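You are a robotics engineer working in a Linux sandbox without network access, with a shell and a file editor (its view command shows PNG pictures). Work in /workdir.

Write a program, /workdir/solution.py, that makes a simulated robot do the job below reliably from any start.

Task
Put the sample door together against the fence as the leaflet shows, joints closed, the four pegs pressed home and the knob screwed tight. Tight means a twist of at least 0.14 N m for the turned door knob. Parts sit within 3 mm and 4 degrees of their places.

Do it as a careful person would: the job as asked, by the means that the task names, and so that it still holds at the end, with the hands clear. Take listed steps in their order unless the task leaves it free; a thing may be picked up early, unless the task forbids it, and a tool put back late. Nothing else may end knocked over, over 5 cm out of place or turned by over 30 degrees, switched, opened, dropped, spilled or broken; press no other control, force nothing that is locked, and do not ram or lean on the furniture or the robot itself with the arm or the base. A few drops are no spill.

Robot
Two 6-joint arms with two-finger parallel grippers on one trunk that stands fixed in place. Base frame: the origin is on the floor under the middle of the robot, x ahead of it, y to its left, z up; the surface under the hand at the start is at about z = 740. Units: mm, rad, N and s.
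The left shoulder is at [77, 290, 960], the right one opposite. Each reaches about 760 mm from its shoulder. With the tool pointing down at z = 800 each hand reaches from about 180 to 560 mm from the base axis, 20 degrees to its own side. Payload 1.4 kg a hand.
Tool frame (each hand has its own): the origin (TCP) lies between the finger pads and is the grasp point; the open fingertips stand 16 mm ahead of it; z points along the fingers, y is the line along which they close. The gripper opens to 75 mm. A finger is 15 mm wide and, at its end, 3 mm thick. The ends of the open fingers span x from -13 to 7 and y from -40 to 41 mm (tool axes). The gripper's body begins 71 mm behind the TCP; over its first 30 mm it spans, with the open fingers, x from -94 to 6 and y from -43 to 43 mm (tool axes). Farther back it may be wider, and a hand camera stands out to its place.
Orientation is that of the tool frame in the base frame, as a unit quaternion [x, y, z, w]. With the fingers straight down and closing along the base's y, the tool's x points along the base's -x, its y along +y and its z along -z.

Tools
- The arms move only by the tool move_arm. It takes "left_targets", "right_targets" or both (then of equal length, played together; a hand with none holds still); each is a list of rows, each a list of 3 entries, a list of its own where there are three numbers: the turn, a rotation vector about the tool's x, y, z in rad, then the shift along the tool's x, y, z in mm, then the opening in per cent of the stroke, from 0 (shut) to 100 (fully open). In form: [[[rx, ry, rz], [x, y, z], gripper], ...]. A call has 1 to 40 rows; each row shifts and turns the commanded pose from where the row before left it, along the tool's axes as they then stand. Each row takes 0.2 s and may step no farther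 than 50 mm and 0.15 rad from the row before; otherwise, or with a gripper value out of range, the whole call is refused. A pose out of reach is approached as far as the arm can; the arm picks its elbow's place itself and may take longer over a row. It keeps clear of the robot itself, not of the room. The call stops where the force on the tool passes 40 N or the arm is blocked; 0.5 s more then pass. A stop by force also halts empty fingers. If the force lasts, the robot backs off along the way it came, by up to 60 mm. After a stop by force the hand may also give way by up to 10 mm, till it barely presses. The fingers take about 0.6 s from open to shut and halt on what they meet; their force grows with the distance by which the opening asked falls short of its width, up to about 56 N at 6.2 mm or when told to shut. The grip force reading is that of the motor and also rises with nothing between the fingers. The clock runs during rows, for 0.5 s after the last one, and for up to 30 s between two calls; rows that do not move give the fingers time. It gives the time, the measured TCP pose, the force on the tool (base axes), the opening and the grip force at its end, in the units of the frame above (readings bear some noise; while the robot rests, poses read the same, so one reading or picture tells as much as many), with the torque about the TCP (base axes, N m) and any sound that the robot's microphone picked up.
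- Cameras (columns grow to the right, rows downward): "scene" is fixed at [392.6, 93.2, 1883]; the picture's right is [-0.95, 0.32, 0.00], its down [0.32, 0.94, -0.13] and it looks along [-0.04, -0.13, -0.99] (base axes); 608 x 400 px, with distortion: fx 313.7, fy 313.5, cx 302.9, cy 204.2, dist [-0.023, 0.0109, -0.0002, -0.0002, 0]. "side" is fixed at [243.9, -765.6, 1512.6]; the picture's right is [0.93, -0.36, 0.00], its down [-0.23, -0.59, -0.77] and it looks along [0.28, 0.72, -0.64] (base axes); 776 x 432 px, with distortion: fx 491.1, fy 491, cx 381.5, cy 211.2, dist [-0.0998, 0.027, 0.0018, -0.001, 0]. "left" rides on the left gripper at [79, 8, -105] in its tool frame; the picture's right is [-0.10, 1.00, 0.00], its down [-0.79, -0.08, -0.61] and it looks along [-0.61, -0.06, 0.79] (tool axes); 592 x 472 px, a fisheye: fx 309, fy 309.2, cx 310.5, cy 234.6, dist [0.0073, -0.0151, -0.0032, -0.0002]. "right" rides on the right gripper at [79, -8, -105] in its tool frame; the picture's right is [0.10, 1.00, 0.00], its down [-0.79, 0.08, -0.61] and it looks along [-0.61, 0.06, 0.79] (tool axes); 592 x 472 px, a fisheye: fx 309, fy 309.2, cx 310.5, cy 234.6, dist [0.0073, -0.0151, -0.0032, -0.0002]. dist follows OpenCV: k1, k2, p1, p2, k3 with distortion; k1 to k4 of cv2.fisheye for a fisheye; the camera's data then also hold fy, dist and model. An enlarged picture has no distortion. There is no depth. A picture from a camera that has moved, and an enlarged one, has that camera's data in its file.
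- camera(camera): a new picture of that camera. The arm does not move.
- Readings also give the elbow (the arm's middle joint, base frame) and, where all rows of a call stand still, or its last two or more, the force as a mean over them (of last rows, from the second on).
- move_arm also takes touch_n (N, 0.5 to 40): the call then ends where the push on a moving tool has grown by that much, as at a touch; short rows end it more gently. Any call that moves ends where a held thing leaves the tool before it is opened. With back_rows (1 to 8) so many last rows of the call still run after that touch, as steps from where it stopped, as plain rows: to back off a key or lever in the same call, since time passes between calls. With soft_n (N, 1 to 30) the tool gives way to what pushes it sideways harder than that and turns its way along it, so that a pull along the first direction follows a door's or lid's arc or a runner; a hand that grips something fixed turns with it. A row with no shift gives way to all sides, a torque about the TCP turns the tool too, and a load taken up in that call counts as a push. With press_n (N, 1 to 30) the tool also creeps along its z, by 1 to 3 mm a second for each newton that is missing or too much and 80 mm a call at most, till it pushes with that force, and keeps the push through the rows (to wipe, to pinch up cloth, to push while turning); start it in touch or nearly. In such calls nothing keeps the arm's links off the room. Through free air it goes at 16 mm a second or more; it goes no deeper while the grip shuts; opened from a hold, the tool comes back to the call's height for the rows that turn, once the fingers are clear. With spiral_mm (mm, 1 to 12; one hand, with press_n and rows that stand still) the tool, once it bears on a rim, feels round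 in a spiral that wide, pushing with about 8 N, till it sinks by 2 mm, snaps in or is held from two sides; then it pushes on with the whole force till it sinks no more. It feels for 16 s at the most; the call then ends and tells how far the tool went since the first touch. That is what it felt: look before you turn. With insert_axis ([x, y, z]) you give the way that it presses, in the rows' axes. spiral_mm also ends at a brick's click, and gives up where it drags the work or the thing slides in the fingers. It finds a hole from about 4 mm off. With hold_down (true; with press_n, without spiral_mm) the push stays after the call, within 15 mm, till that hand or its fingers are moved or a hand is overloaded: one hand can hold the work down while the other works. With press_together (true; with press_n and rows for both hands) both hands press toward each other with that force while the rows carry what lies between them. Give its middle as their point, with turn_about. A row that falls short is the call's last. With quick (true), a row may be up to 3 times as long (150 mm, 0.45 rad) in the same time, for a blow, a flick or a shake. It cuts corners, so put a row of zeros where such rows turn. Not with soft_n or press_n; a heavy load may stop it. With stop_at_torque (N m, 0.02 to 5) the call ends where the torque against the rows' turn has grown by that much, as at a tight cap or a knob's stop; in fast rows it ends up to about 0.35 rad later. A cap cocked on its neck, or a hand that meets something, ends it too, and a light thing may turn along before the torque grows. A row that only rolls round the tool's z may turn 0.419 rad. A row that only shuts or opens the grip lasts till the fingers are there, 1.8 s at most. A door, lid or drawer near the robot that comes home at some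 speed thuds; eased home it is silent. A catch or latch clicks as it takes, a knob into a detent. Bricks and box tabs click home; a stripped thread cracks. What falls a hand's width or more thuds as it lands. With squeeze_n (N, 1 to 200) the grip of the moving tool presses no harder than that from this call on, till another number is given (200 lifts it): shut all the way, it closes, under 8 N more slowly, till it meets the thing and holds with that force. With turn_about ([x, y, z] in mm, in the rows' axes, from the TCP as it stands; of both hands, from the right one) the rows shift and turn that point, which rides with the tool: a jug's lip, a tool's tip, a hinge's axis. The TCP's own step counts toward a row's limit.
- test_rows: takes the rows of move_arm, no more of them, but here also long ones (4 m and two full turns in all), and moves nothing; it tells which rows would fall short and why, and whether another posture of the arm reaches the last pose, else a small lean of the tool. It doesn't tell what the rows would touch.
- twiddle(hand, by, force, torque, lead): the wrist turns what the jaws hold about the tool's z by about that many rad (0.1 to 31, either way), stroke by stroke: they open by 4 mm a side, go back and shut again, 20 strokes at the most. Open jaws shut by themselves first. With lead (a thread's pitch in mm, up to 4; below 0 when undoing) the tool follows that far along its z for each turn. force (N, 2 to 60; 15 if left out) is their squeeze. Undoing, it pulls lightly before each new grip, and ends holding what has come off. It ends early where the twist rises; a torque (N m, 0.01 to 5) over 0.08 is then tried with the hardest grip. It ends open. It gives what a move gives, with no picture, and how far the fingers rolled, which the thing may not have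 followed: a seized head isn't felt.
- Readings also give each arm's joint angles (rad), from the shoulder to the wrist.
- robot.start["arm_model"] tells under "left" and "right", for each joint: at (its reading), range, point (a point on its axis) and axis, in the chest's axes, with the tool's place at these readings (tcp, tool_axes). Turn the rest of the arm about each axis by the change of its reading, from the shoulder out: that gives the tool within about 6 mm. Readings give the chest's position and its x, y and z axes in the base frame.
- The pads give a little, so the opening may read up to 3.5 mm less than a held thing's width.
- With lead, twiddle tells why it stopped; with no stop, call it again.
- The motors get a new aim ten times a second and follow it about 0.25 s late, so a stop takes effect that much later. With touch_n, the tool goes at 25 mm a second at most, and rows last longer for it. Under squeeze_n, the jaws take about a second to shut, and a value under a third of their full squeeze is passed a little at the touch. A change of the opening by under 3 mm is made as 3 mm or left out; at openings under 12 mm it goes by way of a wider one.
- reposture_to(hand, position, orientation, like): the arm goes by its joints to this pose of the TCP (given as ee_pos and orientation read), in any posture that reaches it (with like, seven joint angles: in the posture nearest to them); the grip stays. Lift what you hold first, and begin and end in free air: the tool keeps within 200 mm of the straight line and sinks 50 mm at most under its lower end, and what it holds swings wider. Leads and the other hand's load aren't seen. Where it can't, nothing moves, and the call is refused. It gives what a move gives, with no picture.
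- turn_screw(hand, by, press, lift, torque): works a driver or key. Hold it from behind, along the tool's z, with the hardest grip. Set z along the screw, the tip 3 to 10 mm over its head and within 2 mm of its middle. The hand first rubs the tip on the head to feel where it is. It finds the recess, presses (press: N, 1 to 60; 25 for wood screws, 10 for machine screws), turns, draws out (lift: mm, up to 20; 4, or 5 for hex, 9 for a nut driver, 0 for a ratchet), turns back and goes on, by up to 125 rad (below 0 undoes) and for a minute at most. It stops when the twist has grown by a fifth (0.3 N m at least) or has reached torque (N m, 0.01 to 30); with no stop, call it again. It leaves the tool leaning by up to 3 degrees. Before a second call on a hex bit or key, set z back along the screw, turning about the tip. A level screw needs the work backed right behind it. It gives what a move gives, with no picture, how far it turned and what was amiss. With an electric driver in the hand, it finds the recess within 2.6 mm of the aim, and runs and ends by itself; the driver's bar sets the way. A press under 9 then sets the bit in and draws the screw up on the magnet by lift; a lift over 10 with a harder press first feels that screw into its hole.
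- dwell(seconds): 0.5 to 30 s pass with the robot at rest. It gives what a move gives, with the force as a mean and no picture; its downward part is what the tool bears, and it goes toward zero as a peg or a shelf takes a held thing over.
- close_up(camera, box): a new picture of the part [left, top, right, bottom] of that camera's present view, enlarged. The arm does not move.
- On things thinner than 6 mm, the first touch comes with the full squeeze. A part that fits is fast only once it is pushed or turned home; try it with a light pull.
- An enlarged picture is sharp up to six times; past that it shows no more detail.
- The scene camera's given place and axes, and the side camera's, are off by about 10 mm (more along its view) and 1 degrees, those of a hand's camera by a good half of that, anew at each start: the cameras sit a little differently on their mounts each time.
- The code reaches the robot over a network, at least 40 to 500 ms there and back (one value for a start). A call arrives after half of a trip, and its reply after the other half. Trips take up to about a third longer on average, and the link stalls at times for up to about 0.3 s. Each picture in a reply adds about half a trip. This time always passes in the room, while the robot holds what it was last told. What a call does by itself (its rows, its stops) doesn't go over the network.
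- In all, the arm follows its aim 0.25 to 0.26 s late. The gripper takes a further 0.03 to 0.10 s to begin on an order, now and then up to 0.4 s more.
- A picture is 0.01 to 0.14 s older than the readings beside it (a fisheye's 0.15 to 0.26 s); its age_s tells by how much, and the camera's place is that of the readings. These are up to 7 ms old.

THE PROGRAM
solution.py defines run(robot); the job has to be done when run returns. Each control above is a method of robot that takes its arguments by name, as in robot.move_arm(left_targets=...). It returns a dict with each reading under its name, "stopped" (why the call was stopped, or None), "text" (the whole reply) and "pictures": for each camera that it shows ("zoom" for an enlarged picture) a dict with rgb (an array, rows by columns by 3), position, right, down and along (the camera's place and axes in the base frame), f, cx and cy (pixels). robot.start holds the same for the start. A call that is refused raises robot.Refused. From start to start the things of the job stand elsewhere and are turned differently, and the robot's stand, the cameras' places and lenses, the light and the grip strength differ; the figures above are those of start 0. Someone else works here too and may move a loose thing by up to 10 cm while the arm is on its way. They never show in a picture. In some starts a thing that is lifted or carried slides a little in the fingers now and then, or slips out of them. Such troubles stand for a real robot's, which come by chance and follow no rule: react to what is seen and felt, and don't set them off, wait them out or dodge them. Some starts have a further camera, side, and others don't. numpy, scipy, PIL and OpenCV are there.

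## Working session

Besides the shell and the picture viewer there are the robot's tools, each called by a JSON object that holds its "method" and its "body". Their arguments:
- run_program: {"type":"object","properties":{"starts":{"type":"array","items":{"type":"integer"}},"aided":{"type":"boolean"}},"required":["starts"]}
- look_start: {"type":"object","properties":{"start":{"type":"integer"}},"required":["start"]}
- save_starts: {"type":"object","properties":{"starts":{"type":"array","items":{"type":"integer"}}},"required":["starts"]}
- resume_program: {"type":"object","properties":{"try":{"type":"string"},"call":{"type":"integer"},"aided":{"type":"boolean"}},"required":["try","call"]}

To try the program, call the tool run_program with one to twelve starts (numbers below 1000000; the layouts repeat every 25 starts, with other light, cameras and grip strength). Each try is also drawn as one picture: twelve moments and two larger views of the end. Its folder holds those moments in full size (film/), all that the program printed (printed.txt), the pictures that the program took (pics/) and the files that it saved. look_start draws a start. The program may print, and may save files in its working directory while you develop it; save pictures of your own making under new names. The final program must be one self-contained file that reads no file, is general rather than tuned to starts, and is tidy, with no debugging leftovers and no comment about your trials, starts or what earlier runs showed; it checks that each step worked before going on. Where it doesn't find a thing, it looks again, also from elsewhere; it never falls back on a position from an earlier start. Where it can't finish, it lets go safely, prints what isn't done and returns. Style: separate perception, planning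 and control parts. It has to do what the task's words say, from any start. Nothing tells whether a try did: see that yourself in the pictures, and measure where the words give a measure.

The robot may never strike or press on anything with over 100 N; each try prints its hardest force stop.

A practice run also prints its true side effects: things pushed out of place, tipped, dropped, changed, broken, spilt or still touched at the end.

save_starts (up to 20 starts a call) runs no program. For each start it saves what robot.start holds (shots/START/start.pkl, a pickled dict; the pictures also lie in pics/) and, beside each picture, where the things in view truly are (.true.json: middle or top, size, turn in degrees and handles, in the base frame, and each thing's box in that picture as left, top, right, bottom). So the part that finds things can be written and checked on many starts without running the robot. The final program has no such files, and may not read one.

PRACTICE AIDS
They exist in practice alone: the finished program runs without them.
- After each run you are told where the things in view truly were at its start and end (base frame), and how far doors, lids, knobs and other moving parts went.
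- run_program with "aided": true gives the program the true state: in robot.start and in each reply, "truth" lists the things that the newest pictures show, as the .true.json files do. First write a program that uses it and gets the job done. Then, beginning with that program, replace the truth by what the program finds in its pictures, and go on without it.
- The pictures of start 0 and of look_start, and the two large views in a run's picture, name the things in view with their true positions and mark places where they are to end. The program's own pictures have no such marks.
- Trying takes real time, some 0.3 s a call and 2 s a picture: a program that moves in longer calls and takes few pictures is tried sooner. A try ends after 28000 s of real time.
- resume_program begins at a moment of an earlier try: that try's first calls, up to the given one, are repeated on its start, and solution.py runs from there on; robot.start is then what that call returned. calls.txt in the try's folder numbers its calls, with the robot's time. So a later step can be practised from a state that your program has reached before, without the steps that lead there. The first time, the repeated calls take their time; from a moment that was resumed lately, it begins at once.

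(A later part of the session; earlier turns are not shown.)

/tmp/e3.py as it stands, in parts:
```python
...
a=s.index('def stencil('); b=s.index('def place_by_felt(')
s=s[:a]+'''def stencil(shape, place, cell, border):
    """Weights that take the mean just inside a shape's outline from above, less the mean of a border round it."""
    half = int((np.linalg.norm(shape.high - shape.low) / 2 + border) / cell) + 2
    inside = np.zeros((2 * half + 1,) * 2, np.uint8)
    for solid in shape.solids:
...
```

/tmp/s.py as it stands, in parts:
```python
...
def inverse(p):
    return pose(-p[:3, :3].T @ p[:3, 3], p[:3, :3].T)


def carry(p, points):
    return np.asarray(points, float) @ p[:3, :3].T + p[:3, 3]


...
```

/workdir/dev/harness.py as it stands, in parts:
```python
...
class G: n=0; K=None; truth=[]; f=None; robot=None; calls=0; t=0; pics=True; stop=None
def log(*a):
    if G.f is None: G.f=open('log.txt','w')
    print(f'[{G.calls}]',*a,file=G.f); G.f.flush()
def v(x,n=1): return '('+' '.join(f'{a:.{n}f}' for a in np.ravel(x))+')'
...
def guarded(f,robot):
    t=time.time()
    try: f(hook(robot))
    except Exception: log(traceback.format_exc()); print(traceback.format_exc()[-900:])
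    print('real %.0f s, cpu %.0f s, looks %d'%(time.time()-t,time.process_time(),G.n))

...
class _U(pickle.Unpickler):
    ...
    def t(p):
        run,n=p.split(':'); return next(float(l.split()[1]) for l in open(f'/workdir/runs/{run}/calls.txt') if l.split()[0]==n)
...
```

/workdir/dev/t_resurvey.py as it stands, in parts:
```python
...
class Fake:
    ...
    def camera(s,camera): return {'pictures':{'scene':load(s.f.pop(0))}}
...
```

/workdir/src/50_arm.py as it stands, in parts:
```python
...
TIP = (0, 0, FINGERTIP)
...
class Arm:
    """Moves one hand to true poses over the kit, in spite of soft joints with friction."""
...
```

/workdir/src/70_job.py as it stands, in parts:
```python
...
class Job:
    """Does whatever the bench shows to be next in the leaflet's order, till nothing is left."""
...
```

View /tmp/m815.png

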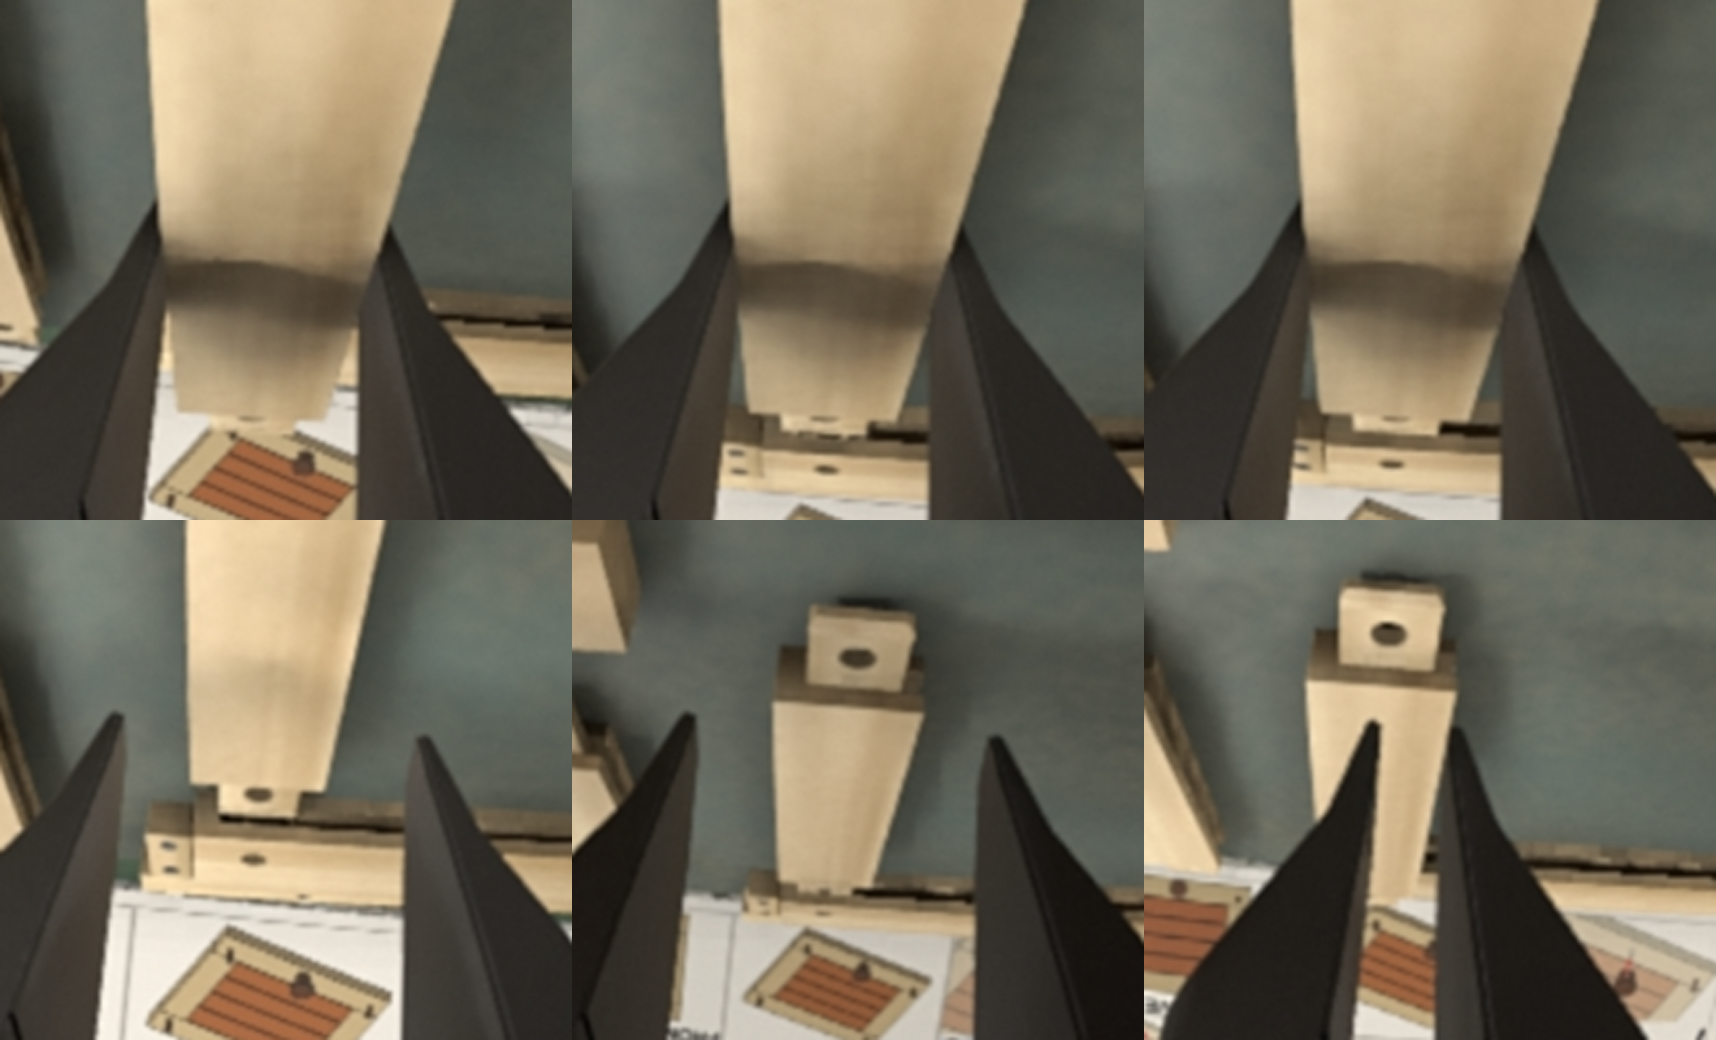

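```bash
cd /workdir && cat build.py; ls dev | tr '\n' ' '; cat dev/harness.py; cat dev/sol_full.py; grep -n "^def pushers" -A32 src/40_planning.py; grep -n "^def rail\|^def tenon_grips\|^RAIL\|^def fingers_at" -A14 src/20_models.py | head -60
```

```text
import glob,sys
out=''.join(open(f).read() for f in sorted(glob.glob('/workdir/src/*.py')))
open(sys.argv[1] if len(sys.argv)>1 else '/workdir/solution.py','w').write(out)
__pycache__ bundle.py cases.py core0.py crop.py devlog.py doorhist.py ed.py exp_press.py explib.py finger.py finger2.py harness.py jumps.py kin.py lagdata.py lagfit.py lib.py lint.py mont.py ortho.py piclist.py plan_random.py plan_test.py plot.py replay.py show.sh sol_drop.py sol_frame106.py sol_full.py solution_043.py solution_053.py solution_next.py src_039 src_041 src_042 t1.py t2.py t3.py t4.py t5.py t6.py t7.py t_fallen.py t_fallen2.py t_frame.py t_hand.py t_inspect.py t_kit.py t_peg.py t_pegs.py t_resurvey.py t_rev.py t_search.py t_survey.py """dev: logging hooks. use: from harness import *; hook(robot)"""
import sys; sys.path.insert(0,'/workdir/dev')
import lib
from lib import *
import traceback,os
class G: n=0; K=None; truth=[]; f=None; robot=None; calls=0; t=0; pics=True; stop=None
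def log(*a):
    if G.f is None: G.f=open('log.txt','w')
    print(f'[{G.calls}]',*a,file=G.f); G.f.flush()
def v(x,n=1): return '('+' '.join(f'{a:.{n}f}' for a in np.ravel(x))+')'
def ps(P): return v([*P[:3,3],np.degrees(yaw_of(P)),np.degrees(lean_of(P))])
def ts(T): return v([*T[:3,3],np.degrees(heading(T)),np.degrees(np.arccos(np.clip(-T[2,2],-1,1)))])
def es(e): return v(np.r_[e[:3],np.degrees(e[3:])])
class Logged:
    def __init__(s,r): s._r=r; s.start=r.start; s.Refused=r.Refused
    def __getattr__(s,name):
        f=getattr(s._r,name)
        def call(**k):
            out=f(**k); G.calls+=1; G.t=out.get('t',G.t)
            if 'truth' in out and out.get('pictures'): G.truth=out['truth']
            opts={a:b for a,b in k.items() if 'targets' not in a}
            opts.pop('squeeze_n',0)
            if out.get('stopped') or (name not in('camera','close_up') and opts): log(name,opts,'STOP:',out.get('stopped'),[(a,b) for a,b in out.items() if not any(a.startswith(p) for p in('left_','right_','chest','text','truth','pictures','stopped','left joints','right joints'))])
            elif any('heard' in a or 'sound' in a or 'reach' in a for a in out): log(name,[(a,b) for a,b in out.items() if 'heard' in a or 'sound' in a or 'reach' in a])
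            return out
        return call
def truth_of(part):
    if G.K is None: return ''
    if part.kind=='frame':
        c=[t for t in G.truth if KINDS.get(t['name'])=='grooved stile']
        rel=lambda t:carry(inverse(G.K@part.pose),t['centre'])
        return 'T'+' '.join(t['name'].split()[-1][0]+v([*rel(t)[:2],np.degrees(wrap(2*(np.radians(t['yaw']+90)-yaw_of(part.pose)))/2)],0) for t in G.truth if KINDS.get(t['name']) in FLAT_PARTS and abs(rel(t)[1])<150)
    c=[t for t in G.truth if KINDS.get(t['name'])==part.kind]
    if not c: return 'T?'
    t=min(c,key=lambda t:np.linalg.norm(carry(inverse(G.K),t['centre'])-part.middle))
    return 'T'+v([*(carry(inverse(G.K),t['centre'])-part.middle),wrap(np.radians(t['yaw']+(-90 if part.kind=='tongued stile' else 90)))*57.3,t['tilt']])
def trace(cls,name,show):
    f=getattr(cls,name)
    def g(self,*a,**k):
        n=G.calls
        try: r=f(self,*a,**k)
        except Trouble as e: log(name,'TROUBLE',e); raise
        s=show(self,r,G.calls-n,*a,**k)
        if s is not None: log(name,s)
        return r
    setattr(cls,name,g)
def show_look(b,r,n,arm,*unsure):
    view,fit=r; G.n+=1
    if G.pics: cv2.imwrite(f'v{G.n:03d}.jpg',draw(view,b.bodies+view.riders,1.5),[1,80])
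    d=gap(arm.calibration.camera,view.pose); tool=view.pose@inverse(arm.mount); d=gap(arm.calibration.camera@inverse(arm.mount),tool)
    s=f'#{G.n} {arm.side[0]} {ts(tool)} sh {fit.share:.2f}/{fit.count} d{es(d)} n{n}'
    for p in list(unsure)+([arm.held] if arm.held else []): s+=f' | {p.kind[:7]} {ps(p.pose)} {fit.shares.get(p,-1):.2f}/{fit.counts.get(p,0)} {truth_of(p)}'
    low=[f'{p.kind[:5]}{v(p.pose[:2,3],0)}{fit.shares[p]:.2f}/{fit.counts[p]}' for p in b.parts if fit.counts.get(p,0)>100 and fit.shares[p]<.4]
    return s+(' LOW '+' '.join(low) if low else '')
RAW=[]
def door(w): log('DOOR',' '.join(f'{p.kind[:5]}{ps(p.pose)}{truth_of(p)}' for p in w.bench.parts if abs(p.pose[1,3])<140))
def hook(robot):
    if 'truth' in robot.start:
        k=[t for t in robot.start['truth'] if 'kit' in t['name']]
        if k: G.K=flat(*k[0]['centre'][:2],0,757)
    trace(Bench,'look',show_look)
    trace(Bench,'survey',lambda b,r,n:' '.join(f'{p.kind[:7]}{ps(p.pose)}' for p in b.parts))
    trace(Bench,'inspect',lambda b,r,n,arm,p:f'{p.kind} {ps(p.pose)}')
    trace(Arm,'settle',lambda a,r,n,T,tol,point=(0,0,0),**k:f'{n}x left {es(a.error(T,point))}' if n else None)
    trace(Arm,'line',lambda a,r,n,T,*x,**k:f'{ts(T)} err {es(a.error(T))} F{v(a.reply[a.side+"_wrist_force"])}'+(f' load {ps(a.load)}' if a.held else '')+(f' f{v(x[1],0)}' if len(x)>1 and np.any(x[1]) else ''))
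    trace(Arm,'push',lambda a,r,n,q,f,p:f'f{v(f,0)} F{v(a.reply[a.side+"_wrist_force"])} load {ps(a.load)}')
    trace(Arm,'thrust',lambda a,r,n,q,f0,f,p:f'f{v(f,0)} F{v(a.reply[a.side+"_wrist_force"])} load {ps(a.load)}')
    trace(Arm,'dip',lambda a,r,n,d,p:f'{d:.1f} -> {ps(a.load) if a.held else ts(a.tool)}')
    trace(Arm,'orbit',lambda a,r,n,s0,c,ang,*x,**k:f'{np.degrees(ang):.0f} -> {ts(a.tool)} lag{v(np.degrees(a.command-a.joints-a.lag.lead(a.joints,0)))} tw {a.twist:.2f} M{v(a.reply[a.side+"_torque"],2)} F{v(a.reply[a.side+"_wrist_force"])} w{a.opening} g{a.reply[a.side+"_gripper_force"]}'+(f' load {ps(a.load)}' if a.held else ''))
    trace(Arm,'swing',lambda a,r,n,T,*x,**k:f'{a.side[0]} {ts(T)} err {es(a.error(T))}')
    trace(Worker,'pick',lambda w,r,n,arm,p,g:f'{p.kind} opening {arm.opening} force {arm.reply[arm.side+"_gripper_force"]}')
    trace(Planner,'fetch',lambda w,r,n,p,*a:f'{p.kind} '+(f'{r[0].side} grip {ts(r[1].tool)} open {r[1].opening:.0f} final {r[2]}' if r else 'None'))
    trace(Planner,'slide',lambda p,r,n,f:f'{ps(f.pose)} '+(f'{r[0]} {r[1]} {ps(r[2])}' if r else 'None'))
    trace(Bench,'release',lambda b,r,n,p:f'{p.kind} {len(b.built_in)} left')
    trace(Seeker,'missed',lambda s,r,n,o:f'{v(o,2)} next {v(s.best(),2)}')
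    run0=Arm.run; raw=open('raw.txt','w'); dg=lambda x:v(np.degrees(x),2)
    def run(a,path,force=None,point=TIP):
        q0=a.joints
        try: run0(a,path,force,point)
        finally: print(f'[{G.calls}]',a.side[0],len(path),'q',v(np.degrees(a.joints),1),'want',dg(path[-1]-q0),'miss',dg(a.joints-path[-1]),'lag',dg(a.command-a.joints),'bias',dg(a.lag.lead(a.joints,0)),'M',v(a.reply[a.side+'_torque'],2),'F',v(a.reply[a.side+'_wrist_force']),'el',v(a.reply[a.side+'_elbow'],0),'' if force is None else 'touch',file=raw,flush=True)
    Arm.run=run
    adv=Job.advance
    def advance(j):
        if not j.bench.stale:
            G.step=getattr(G,'step',0)+1; st=j.next_step(); checkpoint(j,f'{G.calls}'); log('=====',st and st[0],f't={G.t:.0f} real={time.time()-G.t0:.0f}')
            if G.stop and G.stop(j,st): raise KeyError('stop')
        return adv(j)
    Job.advance=advance; G.t0=time.time()
    G.robot=Logged(robot); return G.robot
def guarded(f,robot):
    t=time.time()
    try: f(hook(robot))
    except Exception: log(traceback.format_exc()); print(traceback.format_exc()[-900:])
    print('real %.0f s, cpu %.0f s, looks %d'%(time.time()-t,time.process_time(),G.n))

class _P(pickle.Pickler):
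    def persistent_id(s,o): return 'robot' if isinstance(o,Logged) else None
class _U(pickle.Unpickler):
    def persistent_load(s,i): return G.robot
def checkpoint(w,name):
    with open(f'cp_{name}.pkl','wb') as f: _P(f).dump((w,G.calls,G.K,G.n))
    door(w)
def restore(path):
    w,G.calls,G.K,G.n=_U(open('/workdir/runs/'+path,'rb')).load()
    b=w.bench; N={s.name:s for s in SLOTS}
    w.pushes=collections.Counter({N[k.name]:p for k,p in w.pushes.items()})
    if not hasattr(w,'silent'): w.silent=collections.Counter()
    for a in w.worker.arms: a.snaps=getattr(a,'snaps',0); a.sign=1 if a.side=='left' else -1
    for p in w.bench.parts+[a.held for a in w.worker.arms if a.held]: p.shape=SHAPES[p.kind]
    b.kit.shape=SHAPES['kit']
    if not hasattr(b,'mistaken'): b.mistaken=[]
    if not hasattr(w,'begun'): w.begun=set()
    if not hasattr(b,'ties'): b.ties={}; w.tight=False
    if 'frame' in b.__dict__:
        b.kit_pose=b.__dict__.pop('frame'); b.built_in={}; w.door.note_progress(); f=w.door.filled()
        for sl,sd in HOLES if TONGUED in f else ():
            p=w.door.standing_at('peg',w.door.hole(sl,sd,f[sl]))
            if p in b.ties: b.built_in[p]=raised(w.door.hole(sl,sd),-15)
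        if w.tight: b.built_in[b.of_kind('knob')[0]]=raised(TONGUED.place,THICKNESS)
    return w
def pick_cp(robot,*paths):
    """the checkpoint whose time matches this resume"""
    def t(p):
        run,n=p.split(':'); return next(float(l.split()[1]) for l in open(f'/workdir/runs/{run}/calls.txt') if l.split()[0]==n)
    p=min(paths,key=lambda p:abs(t(p)-robot.start['t'])); return p.replace(':','/cp_')+'.pkl'

def inject_drops(robot,chance,most,seed=None):
    """practice only: let go of a carried part in mid swing"""
    rng=np.random.default_rng(int(abs(sum(robot.start['left_ee_pos'])*1000+robot.start['pictures']['scene']['position'][0]*1000)) if seed is None else seed)
    run1,swing1=Arm.run,Arm.swing; G.drops=0; G.swinging=False
    def swing(a,*x,**k):
        G.swinging=True
        try: return swing1(a,*x,**k)
        finally: G.swinging=False
    def run(a,path,force=None,point=TIP):
        if G.swinging and a.held and G.drops<most and len(path)>5 and rng.random()<chance.get(a.held.kind,0):
            G.drops+=1; k=int(rng.integers(1,len(path)-1)); held=a.held; a.held=None; row0=Arm.row; n=[0]; wide=min(100,100*(a.opening+12)/STROKE)
            def row(b,target):
                n[0]+=1
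                if n[0]>k: b.grip=wide
                return row0(b,target)
            Arm.row=row
            try: run1(a,path[:k+4])
            finally: Arm.row=row0
            a.shut(); a.held=held; log('DROP',held.kind,ps(a.load))
            raise Trouble('injected: the held thing left the tool')
        return run1(a,path,force,point)
    Arm.run,Arm.swing=run,swing
    return rng
import sys; sys.path.insert(0,'/workdir/dev')
from harness import *
def go(robot):
    G.stop=lambda j,st: G.calls>1350
    Job(robot).run()
def run(robot): guarded(go, robot)
149:def pushers(shape, face, along=0):
150-    """Ways to set the fingers against the side of a flat thing that faces along (x, y), so far along that side.
151-
152-    They are wide open on a long side that faces along x, nearly shut on a rail's line and shut on a side toward y.
153-    Where there is no other way, the hand stands crosswise.
154-    """
155-    part = Body("part", np.eye(4), shape=shape)
156-    if face[1]:
157-        spot, opening, tilts = (along, 0), 0.0, (0, 10, 20, 30, 40, 47)
158-    elif shape is SHAPES["rail"] or abs(along) >= HOLE_Y:
159-        spot, opening, tilts = (0, along or 1), 12.0, (10, 16, 22, 28, 35, 42)
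160-    else:
161-        spot, opening, tilts = (0, along), STROKE, (0, 5, 10, 15, 20, 25, 32, 40, 47)
162-    outward = np.array([*face, 0.0])
163-    grips = []
164-    crosswise = itertools.product(both(math.pi / 2), np.radians((0, 10))) if opening < STROKE else ()
165-    for yaw, tilt in (*itertools.product((0, math.pi), np.radians(tilts)), *crosswise):
166-        ahead = 12 * math.tan(tilt) * math.cos(yaw) * abs(face[1])
167-        tool = pointing(spot[0] + ahead, spot[1], 4.5, yaw, tilt)
168-        fingers = carry(tool, finger_shape(opening).points)
169-        fingers, away = fingers[fingers[:, 2] < THICKNESS], np.max(shape.corners @ outward) + 30
170-        for step, count in ((4, 75), (0.2, 21)):
171-            shifts = (away - step * np.arange(count))[:, None, None] * outward
172-            touching = depth_in(part, fingers + shifts).max(axis=1) > 0
173-            away -= step * (touching.argmax() - 1)
174-        if touching.any():
175-            away += FINGER_BACKS * abs(tool[:3, 1] @ outward) - 0.2
176-            cost = 3 * (tilt - 0.55 + 0.3 * abs(face[1])) ** 2 + 5 * abs(math.sin(yaw))
177-            grips.append(Grip(shifted(tool, *away * outward), opening, cost, room=0))
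178-    return grips
179-
180-
181-def footing(shape):
123:def rail_shape():
124-    """Long along x, with the groove toward +y."""
125-    tenon = box((72, 96), (-11, 13), (6, 12)) + box((99,), (-9, 11), (7.5, 10.5))
126-    pieces = [box(both(72), both(19), (0, 5.2)), box(both(72), both(19), (12.8, THICKNESS)),
127-              box(both(72), (-19, 13), (5.2, 12.8)), tenon, mirrored(tenon, x=-1)]
128-    return Shape([Solid(piece, PINE) for piece in pieces], [(x, 1, 12, 4.7) for x in both(85)])
129-
130-
131-def board_shape():
132-    """Long along y, with the tongue toward +x."""
133-    def face(inner, shoulder, outer):
134-        return (box(both(18), both(90.5), (inner, shoulder)) + box(both(16.8), both(91.7), (inner, shoulder))
135-                + box(both(16.5), both(91.7), (outer,)))
136-    tongue = box((-12, 21.5), both(96.6), (6, 12)) + box((23,), both(95.1), (7.5, 10.5))
137-    return Shape([Solid(piece, CEDAR) for piece in (face(12.6, 16.5, THICKNESS), face(5.4, 1.5, 0), tongue)])
```

```bash
cd /workdir && cat > solution.py <<'E'
import sys; sys.path.insert(0,'/workdir/dev')
from harness import *
def go(robot):
    G.stop=lambda j,st: G.calls>88
    drive0,line0=Arm.drive,Arm.line; G.driving=False
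    def drive(a,*x,**k):
        G.driving=True
        try: return drive0(a,*x,**k)
        finally: G.driving=False
    def line(a,*x,**k):
        r=line0(a,*x,**k)
        if G.driving:
            a.robot.camera(camera='scene')
            log('   tip',v(carry(a.tool,TIP)),[(v(carry(inverse(G.K),t['centre'])),t['yaw'],t['tilt']) for t in G.truth if 'rail' in t['name'] or 'grooved' in t['name']])
        return r
    Arm.drive,Arm.line=drive,line
    Job(robot).run()
def run(robot): guarded(go, robot)
E
grep -n "self.robot" src/50_arm.py | head -3; cat dev/lib.py | head -20
```

```text
237:        self.robot = robot
328:                self.read(self.robot.move_arm(**{f"{self.side}_targets": rows[first:first + 40]}, **options))
329:            except self.robot.Refused as refusal:
"""dev: load all src files into one namespace"""
import glob as _g
for _f in sorted(_g.glob('/workdir/src/*.py')): exec(compile(open(_f).read(),_f,'exec'))
import pickle,json,sys,time
np.set_printoptions(precision=2,suppress=True,linewidth=200)
KINDS={'tongued stile':'tongued stile','grooved stile':'grooved stile','tenoned rail':'rail','tongued board':'board','walnut peg':'peg','turned door knob':'knob'}
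def truth_things(s):
    T={}
    for f in _g.glob(f'/workdir/shots/{s%25}/pics/*.true.json'):
        for t in json.load(open(f))['things']: T[(t['name'],tuple(t['centre']))]=t
    return list(T.values())
def truth_world(things,K=None):
    if K is None:
        k=[t for t in things if 'kit' in t['name']][0]['centre']; K=flat(k[0],k[1],0,757)
    B=[Body('kit',np.eye(4))]
    for t in things:
        if t['name'] not in KINDS: continue
        kind=KINDS[t['name']]; sh=SHAPES[kind]; c=carry(inverse(K),t['centre'])
        yaw=np.radians(t['yaw']+(-90 if kind=='tongued stile' else 90)); R=rotation((0,0,yaw))
        if t['tilt']>2: R=rotation((0,-np.radians(t['tilt']),0))@R
```

{"method": "run_program", "body": {"starts": [815], "aided": true}}

```text
start 815: the program ran to its end; ended at 1844 s after 1174 calls; force stops 0; side effects: none; picture: runs/055_start815/film.png
truly, at the start (base frame, mm): tongued stile middle [394.0, -275.0, 771.0], turned 90.0 degrees; tenoned rail middle [550.0, -185.0, 766.0], turned -90.0 degrees; tenoned rail middle [550.0, -260.0, 766.0], turned -90.0 degrees; tongued board middle [333.0, 236.0, 749.0], turned -91.0 degrees; tongued board middle [474.0, 325.0, 766.0], turned -90.0 degrees; tongued board middle [548.0, 325.0, 766.0], turned -90.0 degrees; tongued board middle [622.0, 325.0, 766.0], turned -90.0 degrees; walnut peg middle [515.0, -355.0, 776.0], turned 0.0 degrees; walnut peg middle [553.0, -355.0, 776.0], turned 0.0 degrees; walnut peg middle [591.0, -355.0, 776.0], turned 0.0 degrees; walnut peg middle [629.0, -355.0, 776.0], turned 0.0 degrees; turned door knob middle [460.0, -364.0, 771.0], turned -177.0 degrees; sample door kit board middle [510.0, 20.0, 755.0], turned -90.0 degrees;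 grooved stile middle [622.0, 20.0, 766.0], turned -90.0 degrees
truly, at the end (base frame, mm): tongued stile middle [443.0, 18.0, 771.0], turned 90.0 degrees; tenoned rail middle [531.0, 130.0, 766.0], turned 90.0 degrees; tenoned rail middle [531.0, -92.0, 766.0], turned -90.0 degrees; tongued board middle [588.0, 19.0, 766.0], turned -90.0 degrees; tongued board middle [552.0, 18.0, 766.0], turned -90.0 degrees; tongued board middle [516.0, 18.0, 766.0], turned -90.0 degrees; tongued board middle [480.0, 18.0, 766.0], turned -90.0 degrees; walnut peg middle [617.0, -91.0, 777.0], turned 29.0 degrees; walnut peg middle [617.0, 129.0, 777.0], turned 89.0 degrees; walnut peg middle [446.0, -92.0, 777.0], turned 39.0 degrees; walnut peg middle [446.0, 128.0, 777.0], turned 60.0 degrees; turned door knob middle [440.0, 18.0, 789.0], turned -14.0 degrees
While pushing the right rail home: 'stop'.
While pushing the right rail home: 'stop'.
While laying the left rail: 'stop'.
While pushing the left rail home: 'stop'.
While laying board 1: 'stop'.
While pushing board 1 home: 'stop'.
While laying board 2: 'stop'.
While pushing board 2 home: 'stop'.
While laying board 3: 'stop'.
While pushing board 3 home: 'stop'.
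While squaring the rails for board 4: 'stop'.
While laying board 4: 'stop'.
While pushing board 4 home: 'stop'.
While squaring the rails for the tongued stile: 'stop'.
While laying the tongued stile: 'stop'.
While squaring the rails for the tongued stile: 'stop'.
While pushing the tongued stile home: 'stop'.
While pressing peg 1 home: 'stop'.
While pressing peg 2 home: 'stop'.
While pressing peg 3 home: 'stop'.
While pushing the tongued stile home: 'stop'.
While pressing peg 4 home: 'stop'.
While screwing the knob tight: 'stop'.
While pushing the tongued stile home: 'stop'.
The door is finished.
real 3491 s, cpu 256 s, looks 186
```

```bash
cd /workdir && python3 build.py && cmp solution.py dev/solution_053.py && echo restored; sed -i "s/raise KeyError('stop')/raise Stop()/; s/^class G: n=0/class Stop(BaseException): pass\nclass G: n=0/; s/    except Exception: log(traceback.format_exc())/    except Stop: log('STOPPED')\n    except Exception: log(traceback.format_exc())/" dev/harness.py; grep -n "=====" runs/055_start815/log.txt | head -8; awk '/===== pushing the right rail/{c++} c>=1{print} /===== laying the left rail/{exit}' runs/055_start815/log.txt | cut -c1-260 | head -80
```

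```text
restored
35:[36] ===== laying the right rail t=86 real=129
122:[130] ===== pushing the right rail home t=239 real=410
160:[175] ===== laying the left rail t=296 real=507
210:[231] ===== pushing the left rail home t=392 real=676
231:[255] ===== laying board 1 t=425 real=734
258:[288] ===== pushing board 1 home t=480 real=835
293:[326] ===== laying board 2 t=533 real=944
320:[355] ===== pushing board 2 home t=584 real=1029
[130] ===== pushing the right rail home t=239 real=410
[133] line (-118.0 -104.0 68.3 -0.3 25.4) err (1.2 -1.4 2.4 -0.3 -0.2 -0.0) F(-0.3 0.3 -1.9)
[134] swing l (-337.9 493.7 238.7 59.7 4.5) err (-1.4 1.5 1.8 0.4 0.1 0.0)
[138] survey grooved(112.3 0.7 -0.0 0.1 0.0) peg(4.9 -375.2 2.0 0.0 0.0) peg(43.0 -375.3 2.0 -0.0 0.0) peg(81.0 -375.2 2.0 0.0 0.0) peg(119.0 -375.1 2.0 0.0 0.0) tongued(-119.4 -293.8 0.1 0.1 0.0) rail(39.6 -204.3 -0.0 -0.1 0.0) board(-38.2 301.3 0.0 -0.1 0.0)
[139] swing r (51.8 -111.0 68.1 -0.0 30.0) err (1.4 2.3 0.5 -0.3 -0.5 -0.3)
[141] line (51.8 -111.0 21.1 -0.0 30.0) err (-2.2 0.2 -1.0 -0.0 0.2 0.1) F(-0.8 -0.7 1.1)
[142] look #33 r (52.2 -112.7 21.1 -0.1 30.0) sh 0.77/1150 d(-1.8 -1.6 -1.0 -0.4 0.2 -0.1) n1
[144] settle 2x left (-0.8 0.2 -0.7 -0.4 0.1 1.1)
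[147] line (52.6 -111.0 68.1 -1.2 30.1) err (-0.3 0.1 0.3 -0.1 0.1 0.1) F(0.4 -0.4 -1.9)
[148] look #34 r (52.8 -109.9 67.9 -1.2 30.2) sh 0.79/1285 d(-0.2 1.2 0.0 0.0 -0.1 0.1) n1 | rail (0.2 -109.7 0.0 -0.4 0.0) 1.00/106 T(-0.2 -1.3 -0.0 0.0 0.0)
[149] swing r (-117.5 -107.9 68.2 -0.4 28.0) err (-0.4 0.6 -0.4 -0.3 -0.0 -0.1)
[150] look #35 r (-119.7 -108.5 65.8 -0.2 27.7) sh 0.69/2961 d(-2.7 -0.1 -2.8 -0.6 0.3 0.1) n1 | rail (-0.4 -109.6 0.0 -0.3 0.0) 0.87/231 T(0.4 -1.4 -0.0 0.0 0.0)
[150] inspect rail (-0.4 -109.6 0.0 -0.3 0.0)
[152] line (-118.1 -108.1 21.7 -0.3 28.0) err (-0.6 0.0 -0.7 0.1 0.1 0.1) F(-0.3 -0.1 1.0)
[153] line (-99.5 -109.2 21.7 -0.1 28.0) err (4.6 -1.9 1.0 0.5 -0.3 -0.1) F(-3.1 -1.9 1.7)
[154]    tip (-96.6 -107.4 6.6) [('(40.0 -205.0 9.0)', -90.0, 0), ('(13.0 -112.0 9.0)', -90.0, 0), ('(112.0 -1.0 9.0)', -90.0, 0)]
[155] line (-91.2 -110.7 22.2 -0.0 28.0) err (4.3 -0.4 1.5 0.3 -0.8 0.1) F(-4.0 -1.5 1.7) f(0 0 0)
[156]    tip (-88.2 -110.4 6.4) [('(40.0 -205.0 9.0)', -90.0, 0), ('(21.0 -112.0 9.0)', -90.0, 0), ('(112.0 -1.0 9.0)', -90.0, 0)]
[157] line (-90.7 -110.5 22.7 -0.0 28.0) err (4.0 0.1 0.9 0.4 -0.7 -0.1) F(-3.1 0.2 -0.9) f(1 0 0)
[158]    tip (-87.3 -110.7 7.6) [('(40.0 -205.0 9.0)', -90.0, 0), ('(21.0 -112.0 9.0)', -90.0, 0), ('(112.0 -1.0 9.0)', -90.0, 0)]
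[159] line (-90.7 -110.1 22.7 -0.0 28.0) err (4.4 0.5 1.8 0.4 -0.8 -0.1) F(-5.0 -0.6 0.4) f(1 0 0)
[160]    tip (-87.8 -110.7 6.7) [('(40.0 -205.0 9.0)', -90.0, 0), ('(21.0 -112.0 9.0)', -90.0, 0), ('(112.0 -1.0 9.0)', -90.0, 0)]
[161] line (-90.7 -109.7 23.2 -0.0 28.0) err (3.6 0.7 1.1 0.4 -0.7 -0.1) F(-3.7 1.1 -1.3) f(2 0 0)
[162]    tip (-86.9 -110.5 7.9) [('(40.0 -205.0 9.0)', -90.0, 0), ('(21.0 -112.0 9.0)', -90.0, 0), ('(112.0 -1.0 9.0)', -90.0, 0)]
[163] line (-90.7 -109.4 23.0 -0.0 28.0) err (4.1 1.3 1.9 0.4 -0.8 -0.1) F(-5.2 -1.2 1.4) f(2 0 0)
[164]    tip (-87.5 -110.8 6.9) [('(40.0 -205.0 9.0)', -90.0, 0), ('(21.0 -112.0 9.0)', -90.0, 0), ('(112.0 -1.0 9.0)', -90.0, 0)]
[165] line (-90.7 -109.0 23.4 -0.0 28.0) err (3.4 1.6 1.3 0.4 -0.6 -0.0) F(-5.0 -0.2 -1.3) f(2 0 0)
[166]    tip (-86.7 -110.6 7.9) [('(40.0 -205.0 9.0)', -90.0, 0), ('(21.0 -112.0 9.0)', -90.0, 0), ('(112.0 -1.0 9.0)', -90.0, 0)]
[167] line (-90.7 -108.6 23.2 -0.0 28.0) err (3.8 2.1 2.1 0.4 -0.8 -0.0) F(-6.8 -2.4 1.4) f(3 0 0)
[168]    tip (-87.2 -110.8 6.8) [('(40.0 -205.0 9.0)', -90.0, 0), ('(21.0 -112.0 9.0)', -90.0, 0), ('(112.0 -1.0 9.0)', -90.0, 0)]
[169] line (-90.7 -108.1 23.6 -0.0 28.0) err (3.3 1.8 1.3 0.3 -0.6 0.1) F(-4.9 -1.1 -1.0) f(3 0 0)
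[170]    tip (-86.7 -110.0 8.0) [('(40.0 -205.0 9.0)', -90.0, 0), ('(21.0 -112.0 9.0)', -90.0, 0), ('(113.0 -1.0 9.0)', -90.0, 0)]
[171] line (-89.7 -108.0 23.3 -0.0 28.0) err (3.1 3.5 1.6 0.5 -0.5 0.3) F(-14.1 -1.6 1.1) f(10 0 0)
[172]    tip (-85.4 -111.7 7.5) [('(40.0 -205.0 9.0)', -90.0, 0), ('(21.0 -112.0 9.0)', -90.0, 0), ('(113.0 -1.0 9.0)', -90.0, 0)]
[173] line (-98.8 -111.6 25.7 -0.3 27.5) err (-0.7 2.3 0.5 0.3 0.1 0.5) F(1.8 1.8 -1.4)
[174] line (-98.1 -113.8 68.2 -0.7 27.6) err (-0.7 -0.5 -0.0 -0.1 0.0 0.1) F(1.0 -1.2 -1.6)
[175] look #36 r (-97.0 -113.1 69.2 -0.9 27.8) sh 0.72/2754 d(0.5 0.2 0.9 0.1 -0.2 -0.1) n1 | rail (20.6 -110.6 0.0 0.1 0.0) 0.78/143 T(0.4 -1.4 -0.0 0.0 0.0)
[175] DOOR groov(112.0 0.4 -0.0 -0.0 0.0)T(1.0 -1.4 0.0 0.0 0.0) rail(20.6 -110.6 0.0 0.1 0.0)T(0.4 -1.4 -0.0 0.0 0.0)
[175] ===== laying the left rail t=296 real=507
```

```bash
cd /workdir && cat > solution.py <<'E'
import numpy as np
def run(robot):
    s=robot.start
    print('ee',s['right_ee_pos'],s['right_orientation'],'F',s['right_wrist_force'],'w',s['right_gripper_width'])
    r=robot.camera(camera='scene')
    print([(t['centre'],t['yaw'],t['tilt']) for t in r['truth'] if 'rail' in t['name'] or 'grooved' in t['name']])
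    robot.camera(camera='right')
E
```

```text
(no output)
```

{"method": "resume_program", "body": {"try": "054_start815", "call": 75, "aided": true}}

```text
start 815: the program ran to its end; ended at 149 s after 2 calls; force stops 0; side effects: door rail1 is still touched; picture: runs/056_start815/film.png
truly, at the start (base frame, mm): tongued stile middle [394.0, -275.0, 771.0], turned 90.0 degrees; tenoned rail middle [550.0, -185.0, 766.0], turned -90.0 degrees; tenoned rail middle [550.0, -260.0, 766.0], turned -90.0 degrees; tongued board middle [333.0, 236.0, 749.0], turned -91.0 degrees; tongued board middle [474.0, 325.0, 766.0], turned -90.0 degrees; tongued board middle [548.0, 325.0, 766.0], turned -90.0 degrees; tongued board middle [622.0, 325.0, 766.0], turned -90.0 degrees; walnut peg middle [515.0, -355.0, 776.0], turned 0.0 degrees; walnut peg middle [553.0, -355.0, 776.0], turned 0.0 degrees; walnut peg middle [591.0, -355.0, 776.0], turned 0.0 degrees; walnut peg middle [629.0, -355.0, 776.0], turned 0.0 degrees; turned door knob middle [460.0, -364.0, 771.0], turned -177.0 degrees; sample door kit board middle [510.0, 20.0, 755.0], turned -90.0 degrees; grooved stile middle [622.0, 20.0, 766.0], turned -90.0 degrees
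truly, at the end (base frame, mm): tongued stile middle [394.0, -275.0, 771.0], turned 90.0 degrees; tenoned rail middle [550.0, -185.0, 766.0], turned -90.0 degrees; tenoned rail middle [500.0, -92.0, 770.0], turned -90.0 degrees; tongued board middle [392.0, 293.0, 766.0], turned -90.0 degrees; tongued board middle [474.0, 325.0, 766.0], turned -90.0 degrees; tongued board middle [548.0, 325.0, 766.0], turned -90.0 degrees; tongued board middle [622.0, 325.0, 766.0], turned -90.0 degrees; walnut peg middle [515.0, -355.0, 776.0], turned 0.0 degrees; walnut peg middle [553.0, -355.0, 776.0], turned 0.0 degrees; walnut peg middle [591.0, -355.0, 776.0], turned 0.0 degrees; walnut peg middle [629.0, -355.0, 776.0], turned 0.0 degrees; turned door knob middle [460.0, -364.0, 771.0], turned -177.0 degrees; sample door kit board middle [510.0, 20.0, 755.0], turned -90.0 degrees; grooved stile middle [622.0, 20.0, 766.0], turned -90.0 degrees; sample door leaflet middle [813.0, -82.0, 873.0], turned -96.0 degrees
ee [385.8, -82.9, 780.8] [0.003, 0.966, 0.006, 0.258] F [-0.4, -1.3, 3.6] w 12.3
[([550.0, -185.0, 766.0], -90.0, 0), ([500.0, -92.0, 770.0], -90.0, 3), ([622.0, 20.0, 766.0], -90.0, 0)]
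```

{"method": "resume_program", "body": {"try": "054_start815", "call": 78, "aided": true}}

```text
start 815: the program ran to its end; ended at 154 s after 2 calls; force stops 0; side effects: door rail1 is still touched; picture: runs/057_start815/film.png
truly, at the start (base frame, mm): tongued stile middle [394.0, -275.0, 771.0], turned 90.0 degrees; tenoned rail middle [550.0, -185.0, 766.0], turned -90.0 degrees; tenoned rail middle [550.0, -260.0, 766.0], turned -90.0 degrees; tongued board middle [333.0, 236.0, 749.0], turned -91.0 degrees; tongued board middle [474.0, 325.0, 766.0], turned -90.0 degrees; tongued board middle [548.0, 325.0, 766.0], turned -90.0 degrees; tongued board middle [622.0, 325.0, 766.0], turned -90.0 degrees; walnut peg middle [515.0, -355.0, 776.0], turned 0.0 degrees; walnut peg middle [553.0, -355.0, 776.0], turned 0.0 degrees; walnut peg middle [591.0, -355.0, 776.0], turned 0.0 degrees; walnut peg middle [629.0, -355.0, 776.0], turned 0.0 degrees; turned door knob middle [460.0, -364.0, 771.0], turned -177.0 degrees; sample door kit board middle [510.0, 20.0, 755.0], turned -90.0 degrees; grooved stile middle [622.0, 20.0, 766.0], turned -90.0 degrees
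truly, at the end (base frame, mm): tongued stile middle [394.0, -275.0, 771.0], turned 90.0 degrees; tenoned rail middle [550.0, -185.0, 766.0], turned -90.0 degrees; tenoned rail middle [530.0, -97.0, 772.0], turned -92.0 degrees; tongued board middle [392.0, 293.0, 766.0], turned -90.0 degrees; tongued board middle [474.0, 325.0, 766.0], turned -90.0 degrees; tongued board middle [548.0, 325.0, 766.0], turned -90.0 degrees; tongued board middle [622.0, 325.0, 766.0], turned -90.0 degrees; walnut peg middle [515.0, -355.0, 776.0], turned 0.0 degrees; walnut peg middle [553.0, -355.0, 776.0], turned 0.0 degrees; walnut peg middle [591.0, -355.0, 776.0], turned 0.0 degrees; walnut peg middle [629.0, -355.0, 776.0], turned 0.0 degrees; turned door knob middle [460.0, -364.0, 771.0], turned -177.0 degrees; sample door kit board middle [510.0, 20.0, 755.0], turned -90.0 degrees; grooved stile middle [622.0, 20.0, 766.0], turned -90.0 degrees; sample door leaflet middle [813.0, -82.0, 873.0], turned -96.0 degrees
ee [417.3, -86.5, 778.9] [0.002, 0.966, 0.006, 0.257] F [-3.3, -2.1, 0.9] w 12.3
[([550.0, -185.0, 766.0], -90.0, 0), ([530.0, -97.0, 772.0], -92.0, 5), ([622.0, 20.0, 766.0], -90.0, 0)]
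```

{"method": "resume_program", "body": {"try": "054_start815", "call": 88, "aided": true}}

```text
start 815: the program ran to its end; ended at 164 s after 2 calls; force stops 0; side effects: door kit is still touched; door rail1 is still touched; picture: runs/058_start815/film.png
truly, at the start (base frame, mm): tongued stile middle [394.0, -275.0, 771.0], turned 90.0 degrees; tenoned rail middle [550.0, -185.0, 766.0], turned -90.0 degrees; tenoned rail middle [550.0, -260.0, 766.0], turned -90.0 degrees; tongued board middle [333.0, 236.0, 749.0], turned -91.0 degrees; tongued board middle [474.0, 325.0, 766.0], turned -90.0 degrees; tongued board middle [548.0, 325.0, 766.0], turned -90.0 degrees; tongued board middle [622.0, 325.0, 766.0], turned -90.0 degrees; walnut peg middle [515.0, -355.0, 776.0], turned 0.0 degrees; walnut peg middle [553.0, -355.0, 776.0], turned 0.0 degrees; walnut peg middle [591.0, -355.0, 776.0], turned 0.0 degrees; walnut peg middle [629.0, -355.0, 776.0], turned 0.0 degrees; turned door knob middle [460.0, -364.0, 771.0], turned -177.0 degrees; sample door kit board middle [510.0, 20.0, 755.0], turned -90.0 degrees; grooved stile middle [622.0, 20.0, 766.0], turned -90.0 degrees
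truly, at the end (base frame, mm): tongued stile middle [394.0, -275.0, 771.0], turned 90.0 degrees; tenoned rail middle [550.0, -185.0, 766.0], turned -90.0 degrees; tenoned rail middle [531.0, -100.0, 773.0], turned -90.0 degrees; tongued board middle [392.0, 293.0, 766.0], turned -90.0 degrees; tongued board middle [474.0, 325.0, 766.0], turned -90.0 degrees; tongued board middle [548.0, 325.0, 766.0], turned -90.0 degrees; tongued board middle [622.0, 325.0, 766.0], turned -90.0 degrees; walnut peg middle [515.0, -355.0, 776.0], turned 0.0 degrees; walnut peg middle [553.0, -355.0, 776.0], turned 0.0 degrees; walnut peg middle [591.0, -355.0, 776.0], turned 0.0 degrees; walnut peg middle [629.0, -355.0, 776.0], turned 0.0 degrees; turned door knob middle [460.0, -364.0, 771.0], turned -177.0 degrees; sample door kit board middle [510.0, 20.0, 755.0], turned -90.0 degrees; grooved stile middle [623.0, 20.0, 766.0], turned -90.0 degrees; sample door leaflet middle [813.0, -82.0, 873.0], turned -96.0 degrees
ee [421.7, -85.2, 778.9] [0.003, 0.967, 0.004, 0.255] F [-12.0, -2.9, 3.1] w 12.2
[([550.0, -185.0, 766.0], -90.0, 0), ([531.0, -100.0, 773.0], -90.0, 4), ([623.0, 20.0, 766.0], -90.0, 0)]
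```

```bash
cd /workdir && python3 build.py && cmp solution.py dev/solution_053.py && echo restored
```

```text
restored
```

```bash
cd /workdir && sed -n '/^def examine/,$p' src/35_search.py
```

```text
def examine(view, bodies, body):
    """Fit one body to a view whose camera is known. Tells how well it fits, from 0 to 1, and its edges' evidence."""
    everything = bodies + view.riders + [body] * (body not in bodies)
    fit = fit_alone(view, everything, body, body.pose)
    return fit.shares[body] * math.sqrt(standing_out(view, everything, body) or 0.0), fit.evidence[body]


def clearest(views, point):
    return min(views, key=lambda view: np.max(np.abs(view.pixels(point) / view.size - 0.5)))


def reversed_body(body):
    """A flat part turned end for end in its place."""
    return Body(body.kind, body.pose @ flat(0, 0, math.pi), body.doubt)


def at_the_edge(x, y):
    """Which way is outward, for a flat part that may lean on the kit's edge; zero elsewhere."""
    return np.sign((x, y)) * (np.abs(np.abs((x, y)) - KIT_HALF - 12) < 24)


def layings(kind, x, y, yaw, bodies):
    """The ways in which a flat part may lie about a place: either way round, over the kit's edge or on other parts."""
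    outward = at_the_edge(x, y)
    options = [resting(kind, *((x, y) + shift * outward), yaw, bodies[:1])
               for shift in (0, 5, -5, -10)[:4 if outward.any() else 1]]
    if any(overlap(options[0], other) for other in bodies[1:]):
        options.append(resting(kind, x, y, yaw, bodies))
    return options + [reversed_body(option) for option in options]


def proppings(body):
    """A flat part as it may lie where it has come down on the edge of something else, either way round."""
    length = np.eye(3)[(body.shape.high - body.shape.low).argmax()]
    centre = flat(*body.middle[:2], yaw_of(body.pose), body.middle[2] + 6)
    options = [Body(body.kind, centre @ pose(turn=rotation(roll * length)) @ pose(-body.shape.middle), LEANING_DOUBT)
               for roll in (0, 0.38, -0.38)]
    return options + [reversed_body(option) for option in options]


def guesses(views, bodies, kind, count):
    """Poses in which a missing thing may lie, by the outline of its colour."""
    shape = SHAPES[kind]
    material = shape.solids[0].material
    yaws = np.radians(np.arange(0, 180, 5))
    if kind in FLAT_PARTS:
        chart = plan_view(views, bodies, material, THICKNESS - 4, 2.5)
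        for score, x, y, yaw in peaks(chart, 2.5, shape, np.eye(4), yaws, 12, count):
            if score > 0.25:
                yield layings(kind, x, y, yaw, bodies)
        return
    chart = without_streaks(plan_view(views, bodies, material, shape.high[0], 1.5))
    chart[:int((SEARCH_HALF[0] + TABLE_EDGE) / 1.5)] = chart[int((SEARCH_HALF[0] + OUT_OF_REACH) / 1.5):] = 0
    spots = []
    for score, x, y, _ in (peaks(chart, 1.5, shape, leaning_over(kind, math.pi / 2), yaws[::3], 8, count + 1)
                           + peaks(chart, 1.5, shape, np.eye(4), [0], 8, count + 5)):
        if score > 0.2 and all(math.dist((x, y), spot[:2]) > 15 for spot in spots):
            spots.append(np.array([x, y, shape.high[0]]))
            yield postures(kind, clearest(views, spots[-1]).pose[:3, 3], spots[-1], bodies)


def likeliest(view, bodies, options):
    """The score and the body of the option that a view bears out best. A round part that plainly stands does so."""
    rated = []
    for body in options:
        rated.append((*examine(view, bodies, body), body))
        if body.kind in ROUND_PARTS and not body.has_fallen and rated[-1][0] > PLAIN:
            return rated[-1][0], body
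    least = 0.65 * max(score for score, _, _ in rated)
    score, _, body = max((rating for rating in rated if rating[0] >= least),
                         key=lambda rating: rating[1] * (1 if is_level(rating[2]) else 0.9))
    bring_to_rest(body, view.pose[:3, 3], bodies)
    return score, body


def overlap(body, other):
    """Whether two bodies claim the same room."""
    if np.linalg.norm(body.middle - other.middle) < 6:
        return True
    core = body.middle + 0.6 * (carry(body.pose, body.shape.points) - body.middle)
    return depth_in(other, core).max() > 2


def search_frame(views, bodies, frame):
    """The joined parts as one body: where they were, unless edges and colour both show them better near by."""
    def rating(body):
        view = clearest(views, body.middle)
        return examine(view, bodies, body)[0], standing_out(view, bodies + [body], body) or 0.0, body

    score, colour, best = rating(frame.copy(level_doubt(2, 1)))
    if score < PLAIN:
        chart = sum(plan_view(views, bodies, material, THICKNESS - 4, 2.5) for material in (PINE, CEDAR))
        centred = pose(-frame.shape.middle * (1, 1, 0))
        rivals = [rating(Body("frame", flat(x, y, yaw) @ centred, level_doubt(4, 2), frame.shape))
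                  for _, x, y, yaw in peaks(chart, 2.5, frame.shape, centred, np.radians(np.arange(-90, 91, 3)), 12, 4)
                  if math.dist((x, y), frame.middle[:2]) < 170]
        score, _, best = max((rival for rival in rivals if rival[0] > score + 0.1 and rival[1] > colour),
                             key=lambda rival: rival[0], default=(score, colour, best))
    return best if score > STILL_THERE else frame


def search(views, bodies, kind, missing, ruled_out=()):
    """Find up to so many things of a kind that the bodies don't account for, but none where one was seen by mistake."""
    rated = [likeliest(clearest(views, options[0].middle), bodies, options)
             for options in guesses(views, bodies, kind, missing + 2 + len(ruled_out))
             if all(other.kind != kind or np.linalg.norm(other.middle - options[0].middle) > 20 for other in ruled_out)]
    if kind in FLAT_PARTS:
        rated += [likeliest(clearest(views, body.middle), bodies, proppings(body)) for score, body in rated
                  if 0.15 < score <= FOUND and not any(other > FOUND and overlap(body, seen) for other, seen in rated)]
    found = []
    for score, body in sorted(rated, key=lambda pair: -pair[0]):
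        if score > FOUND and body.middle[0] > TABLE_EDGE and not any(overlap(body, other) for other in found):
            found.append(body)
    return found[:missing]
```

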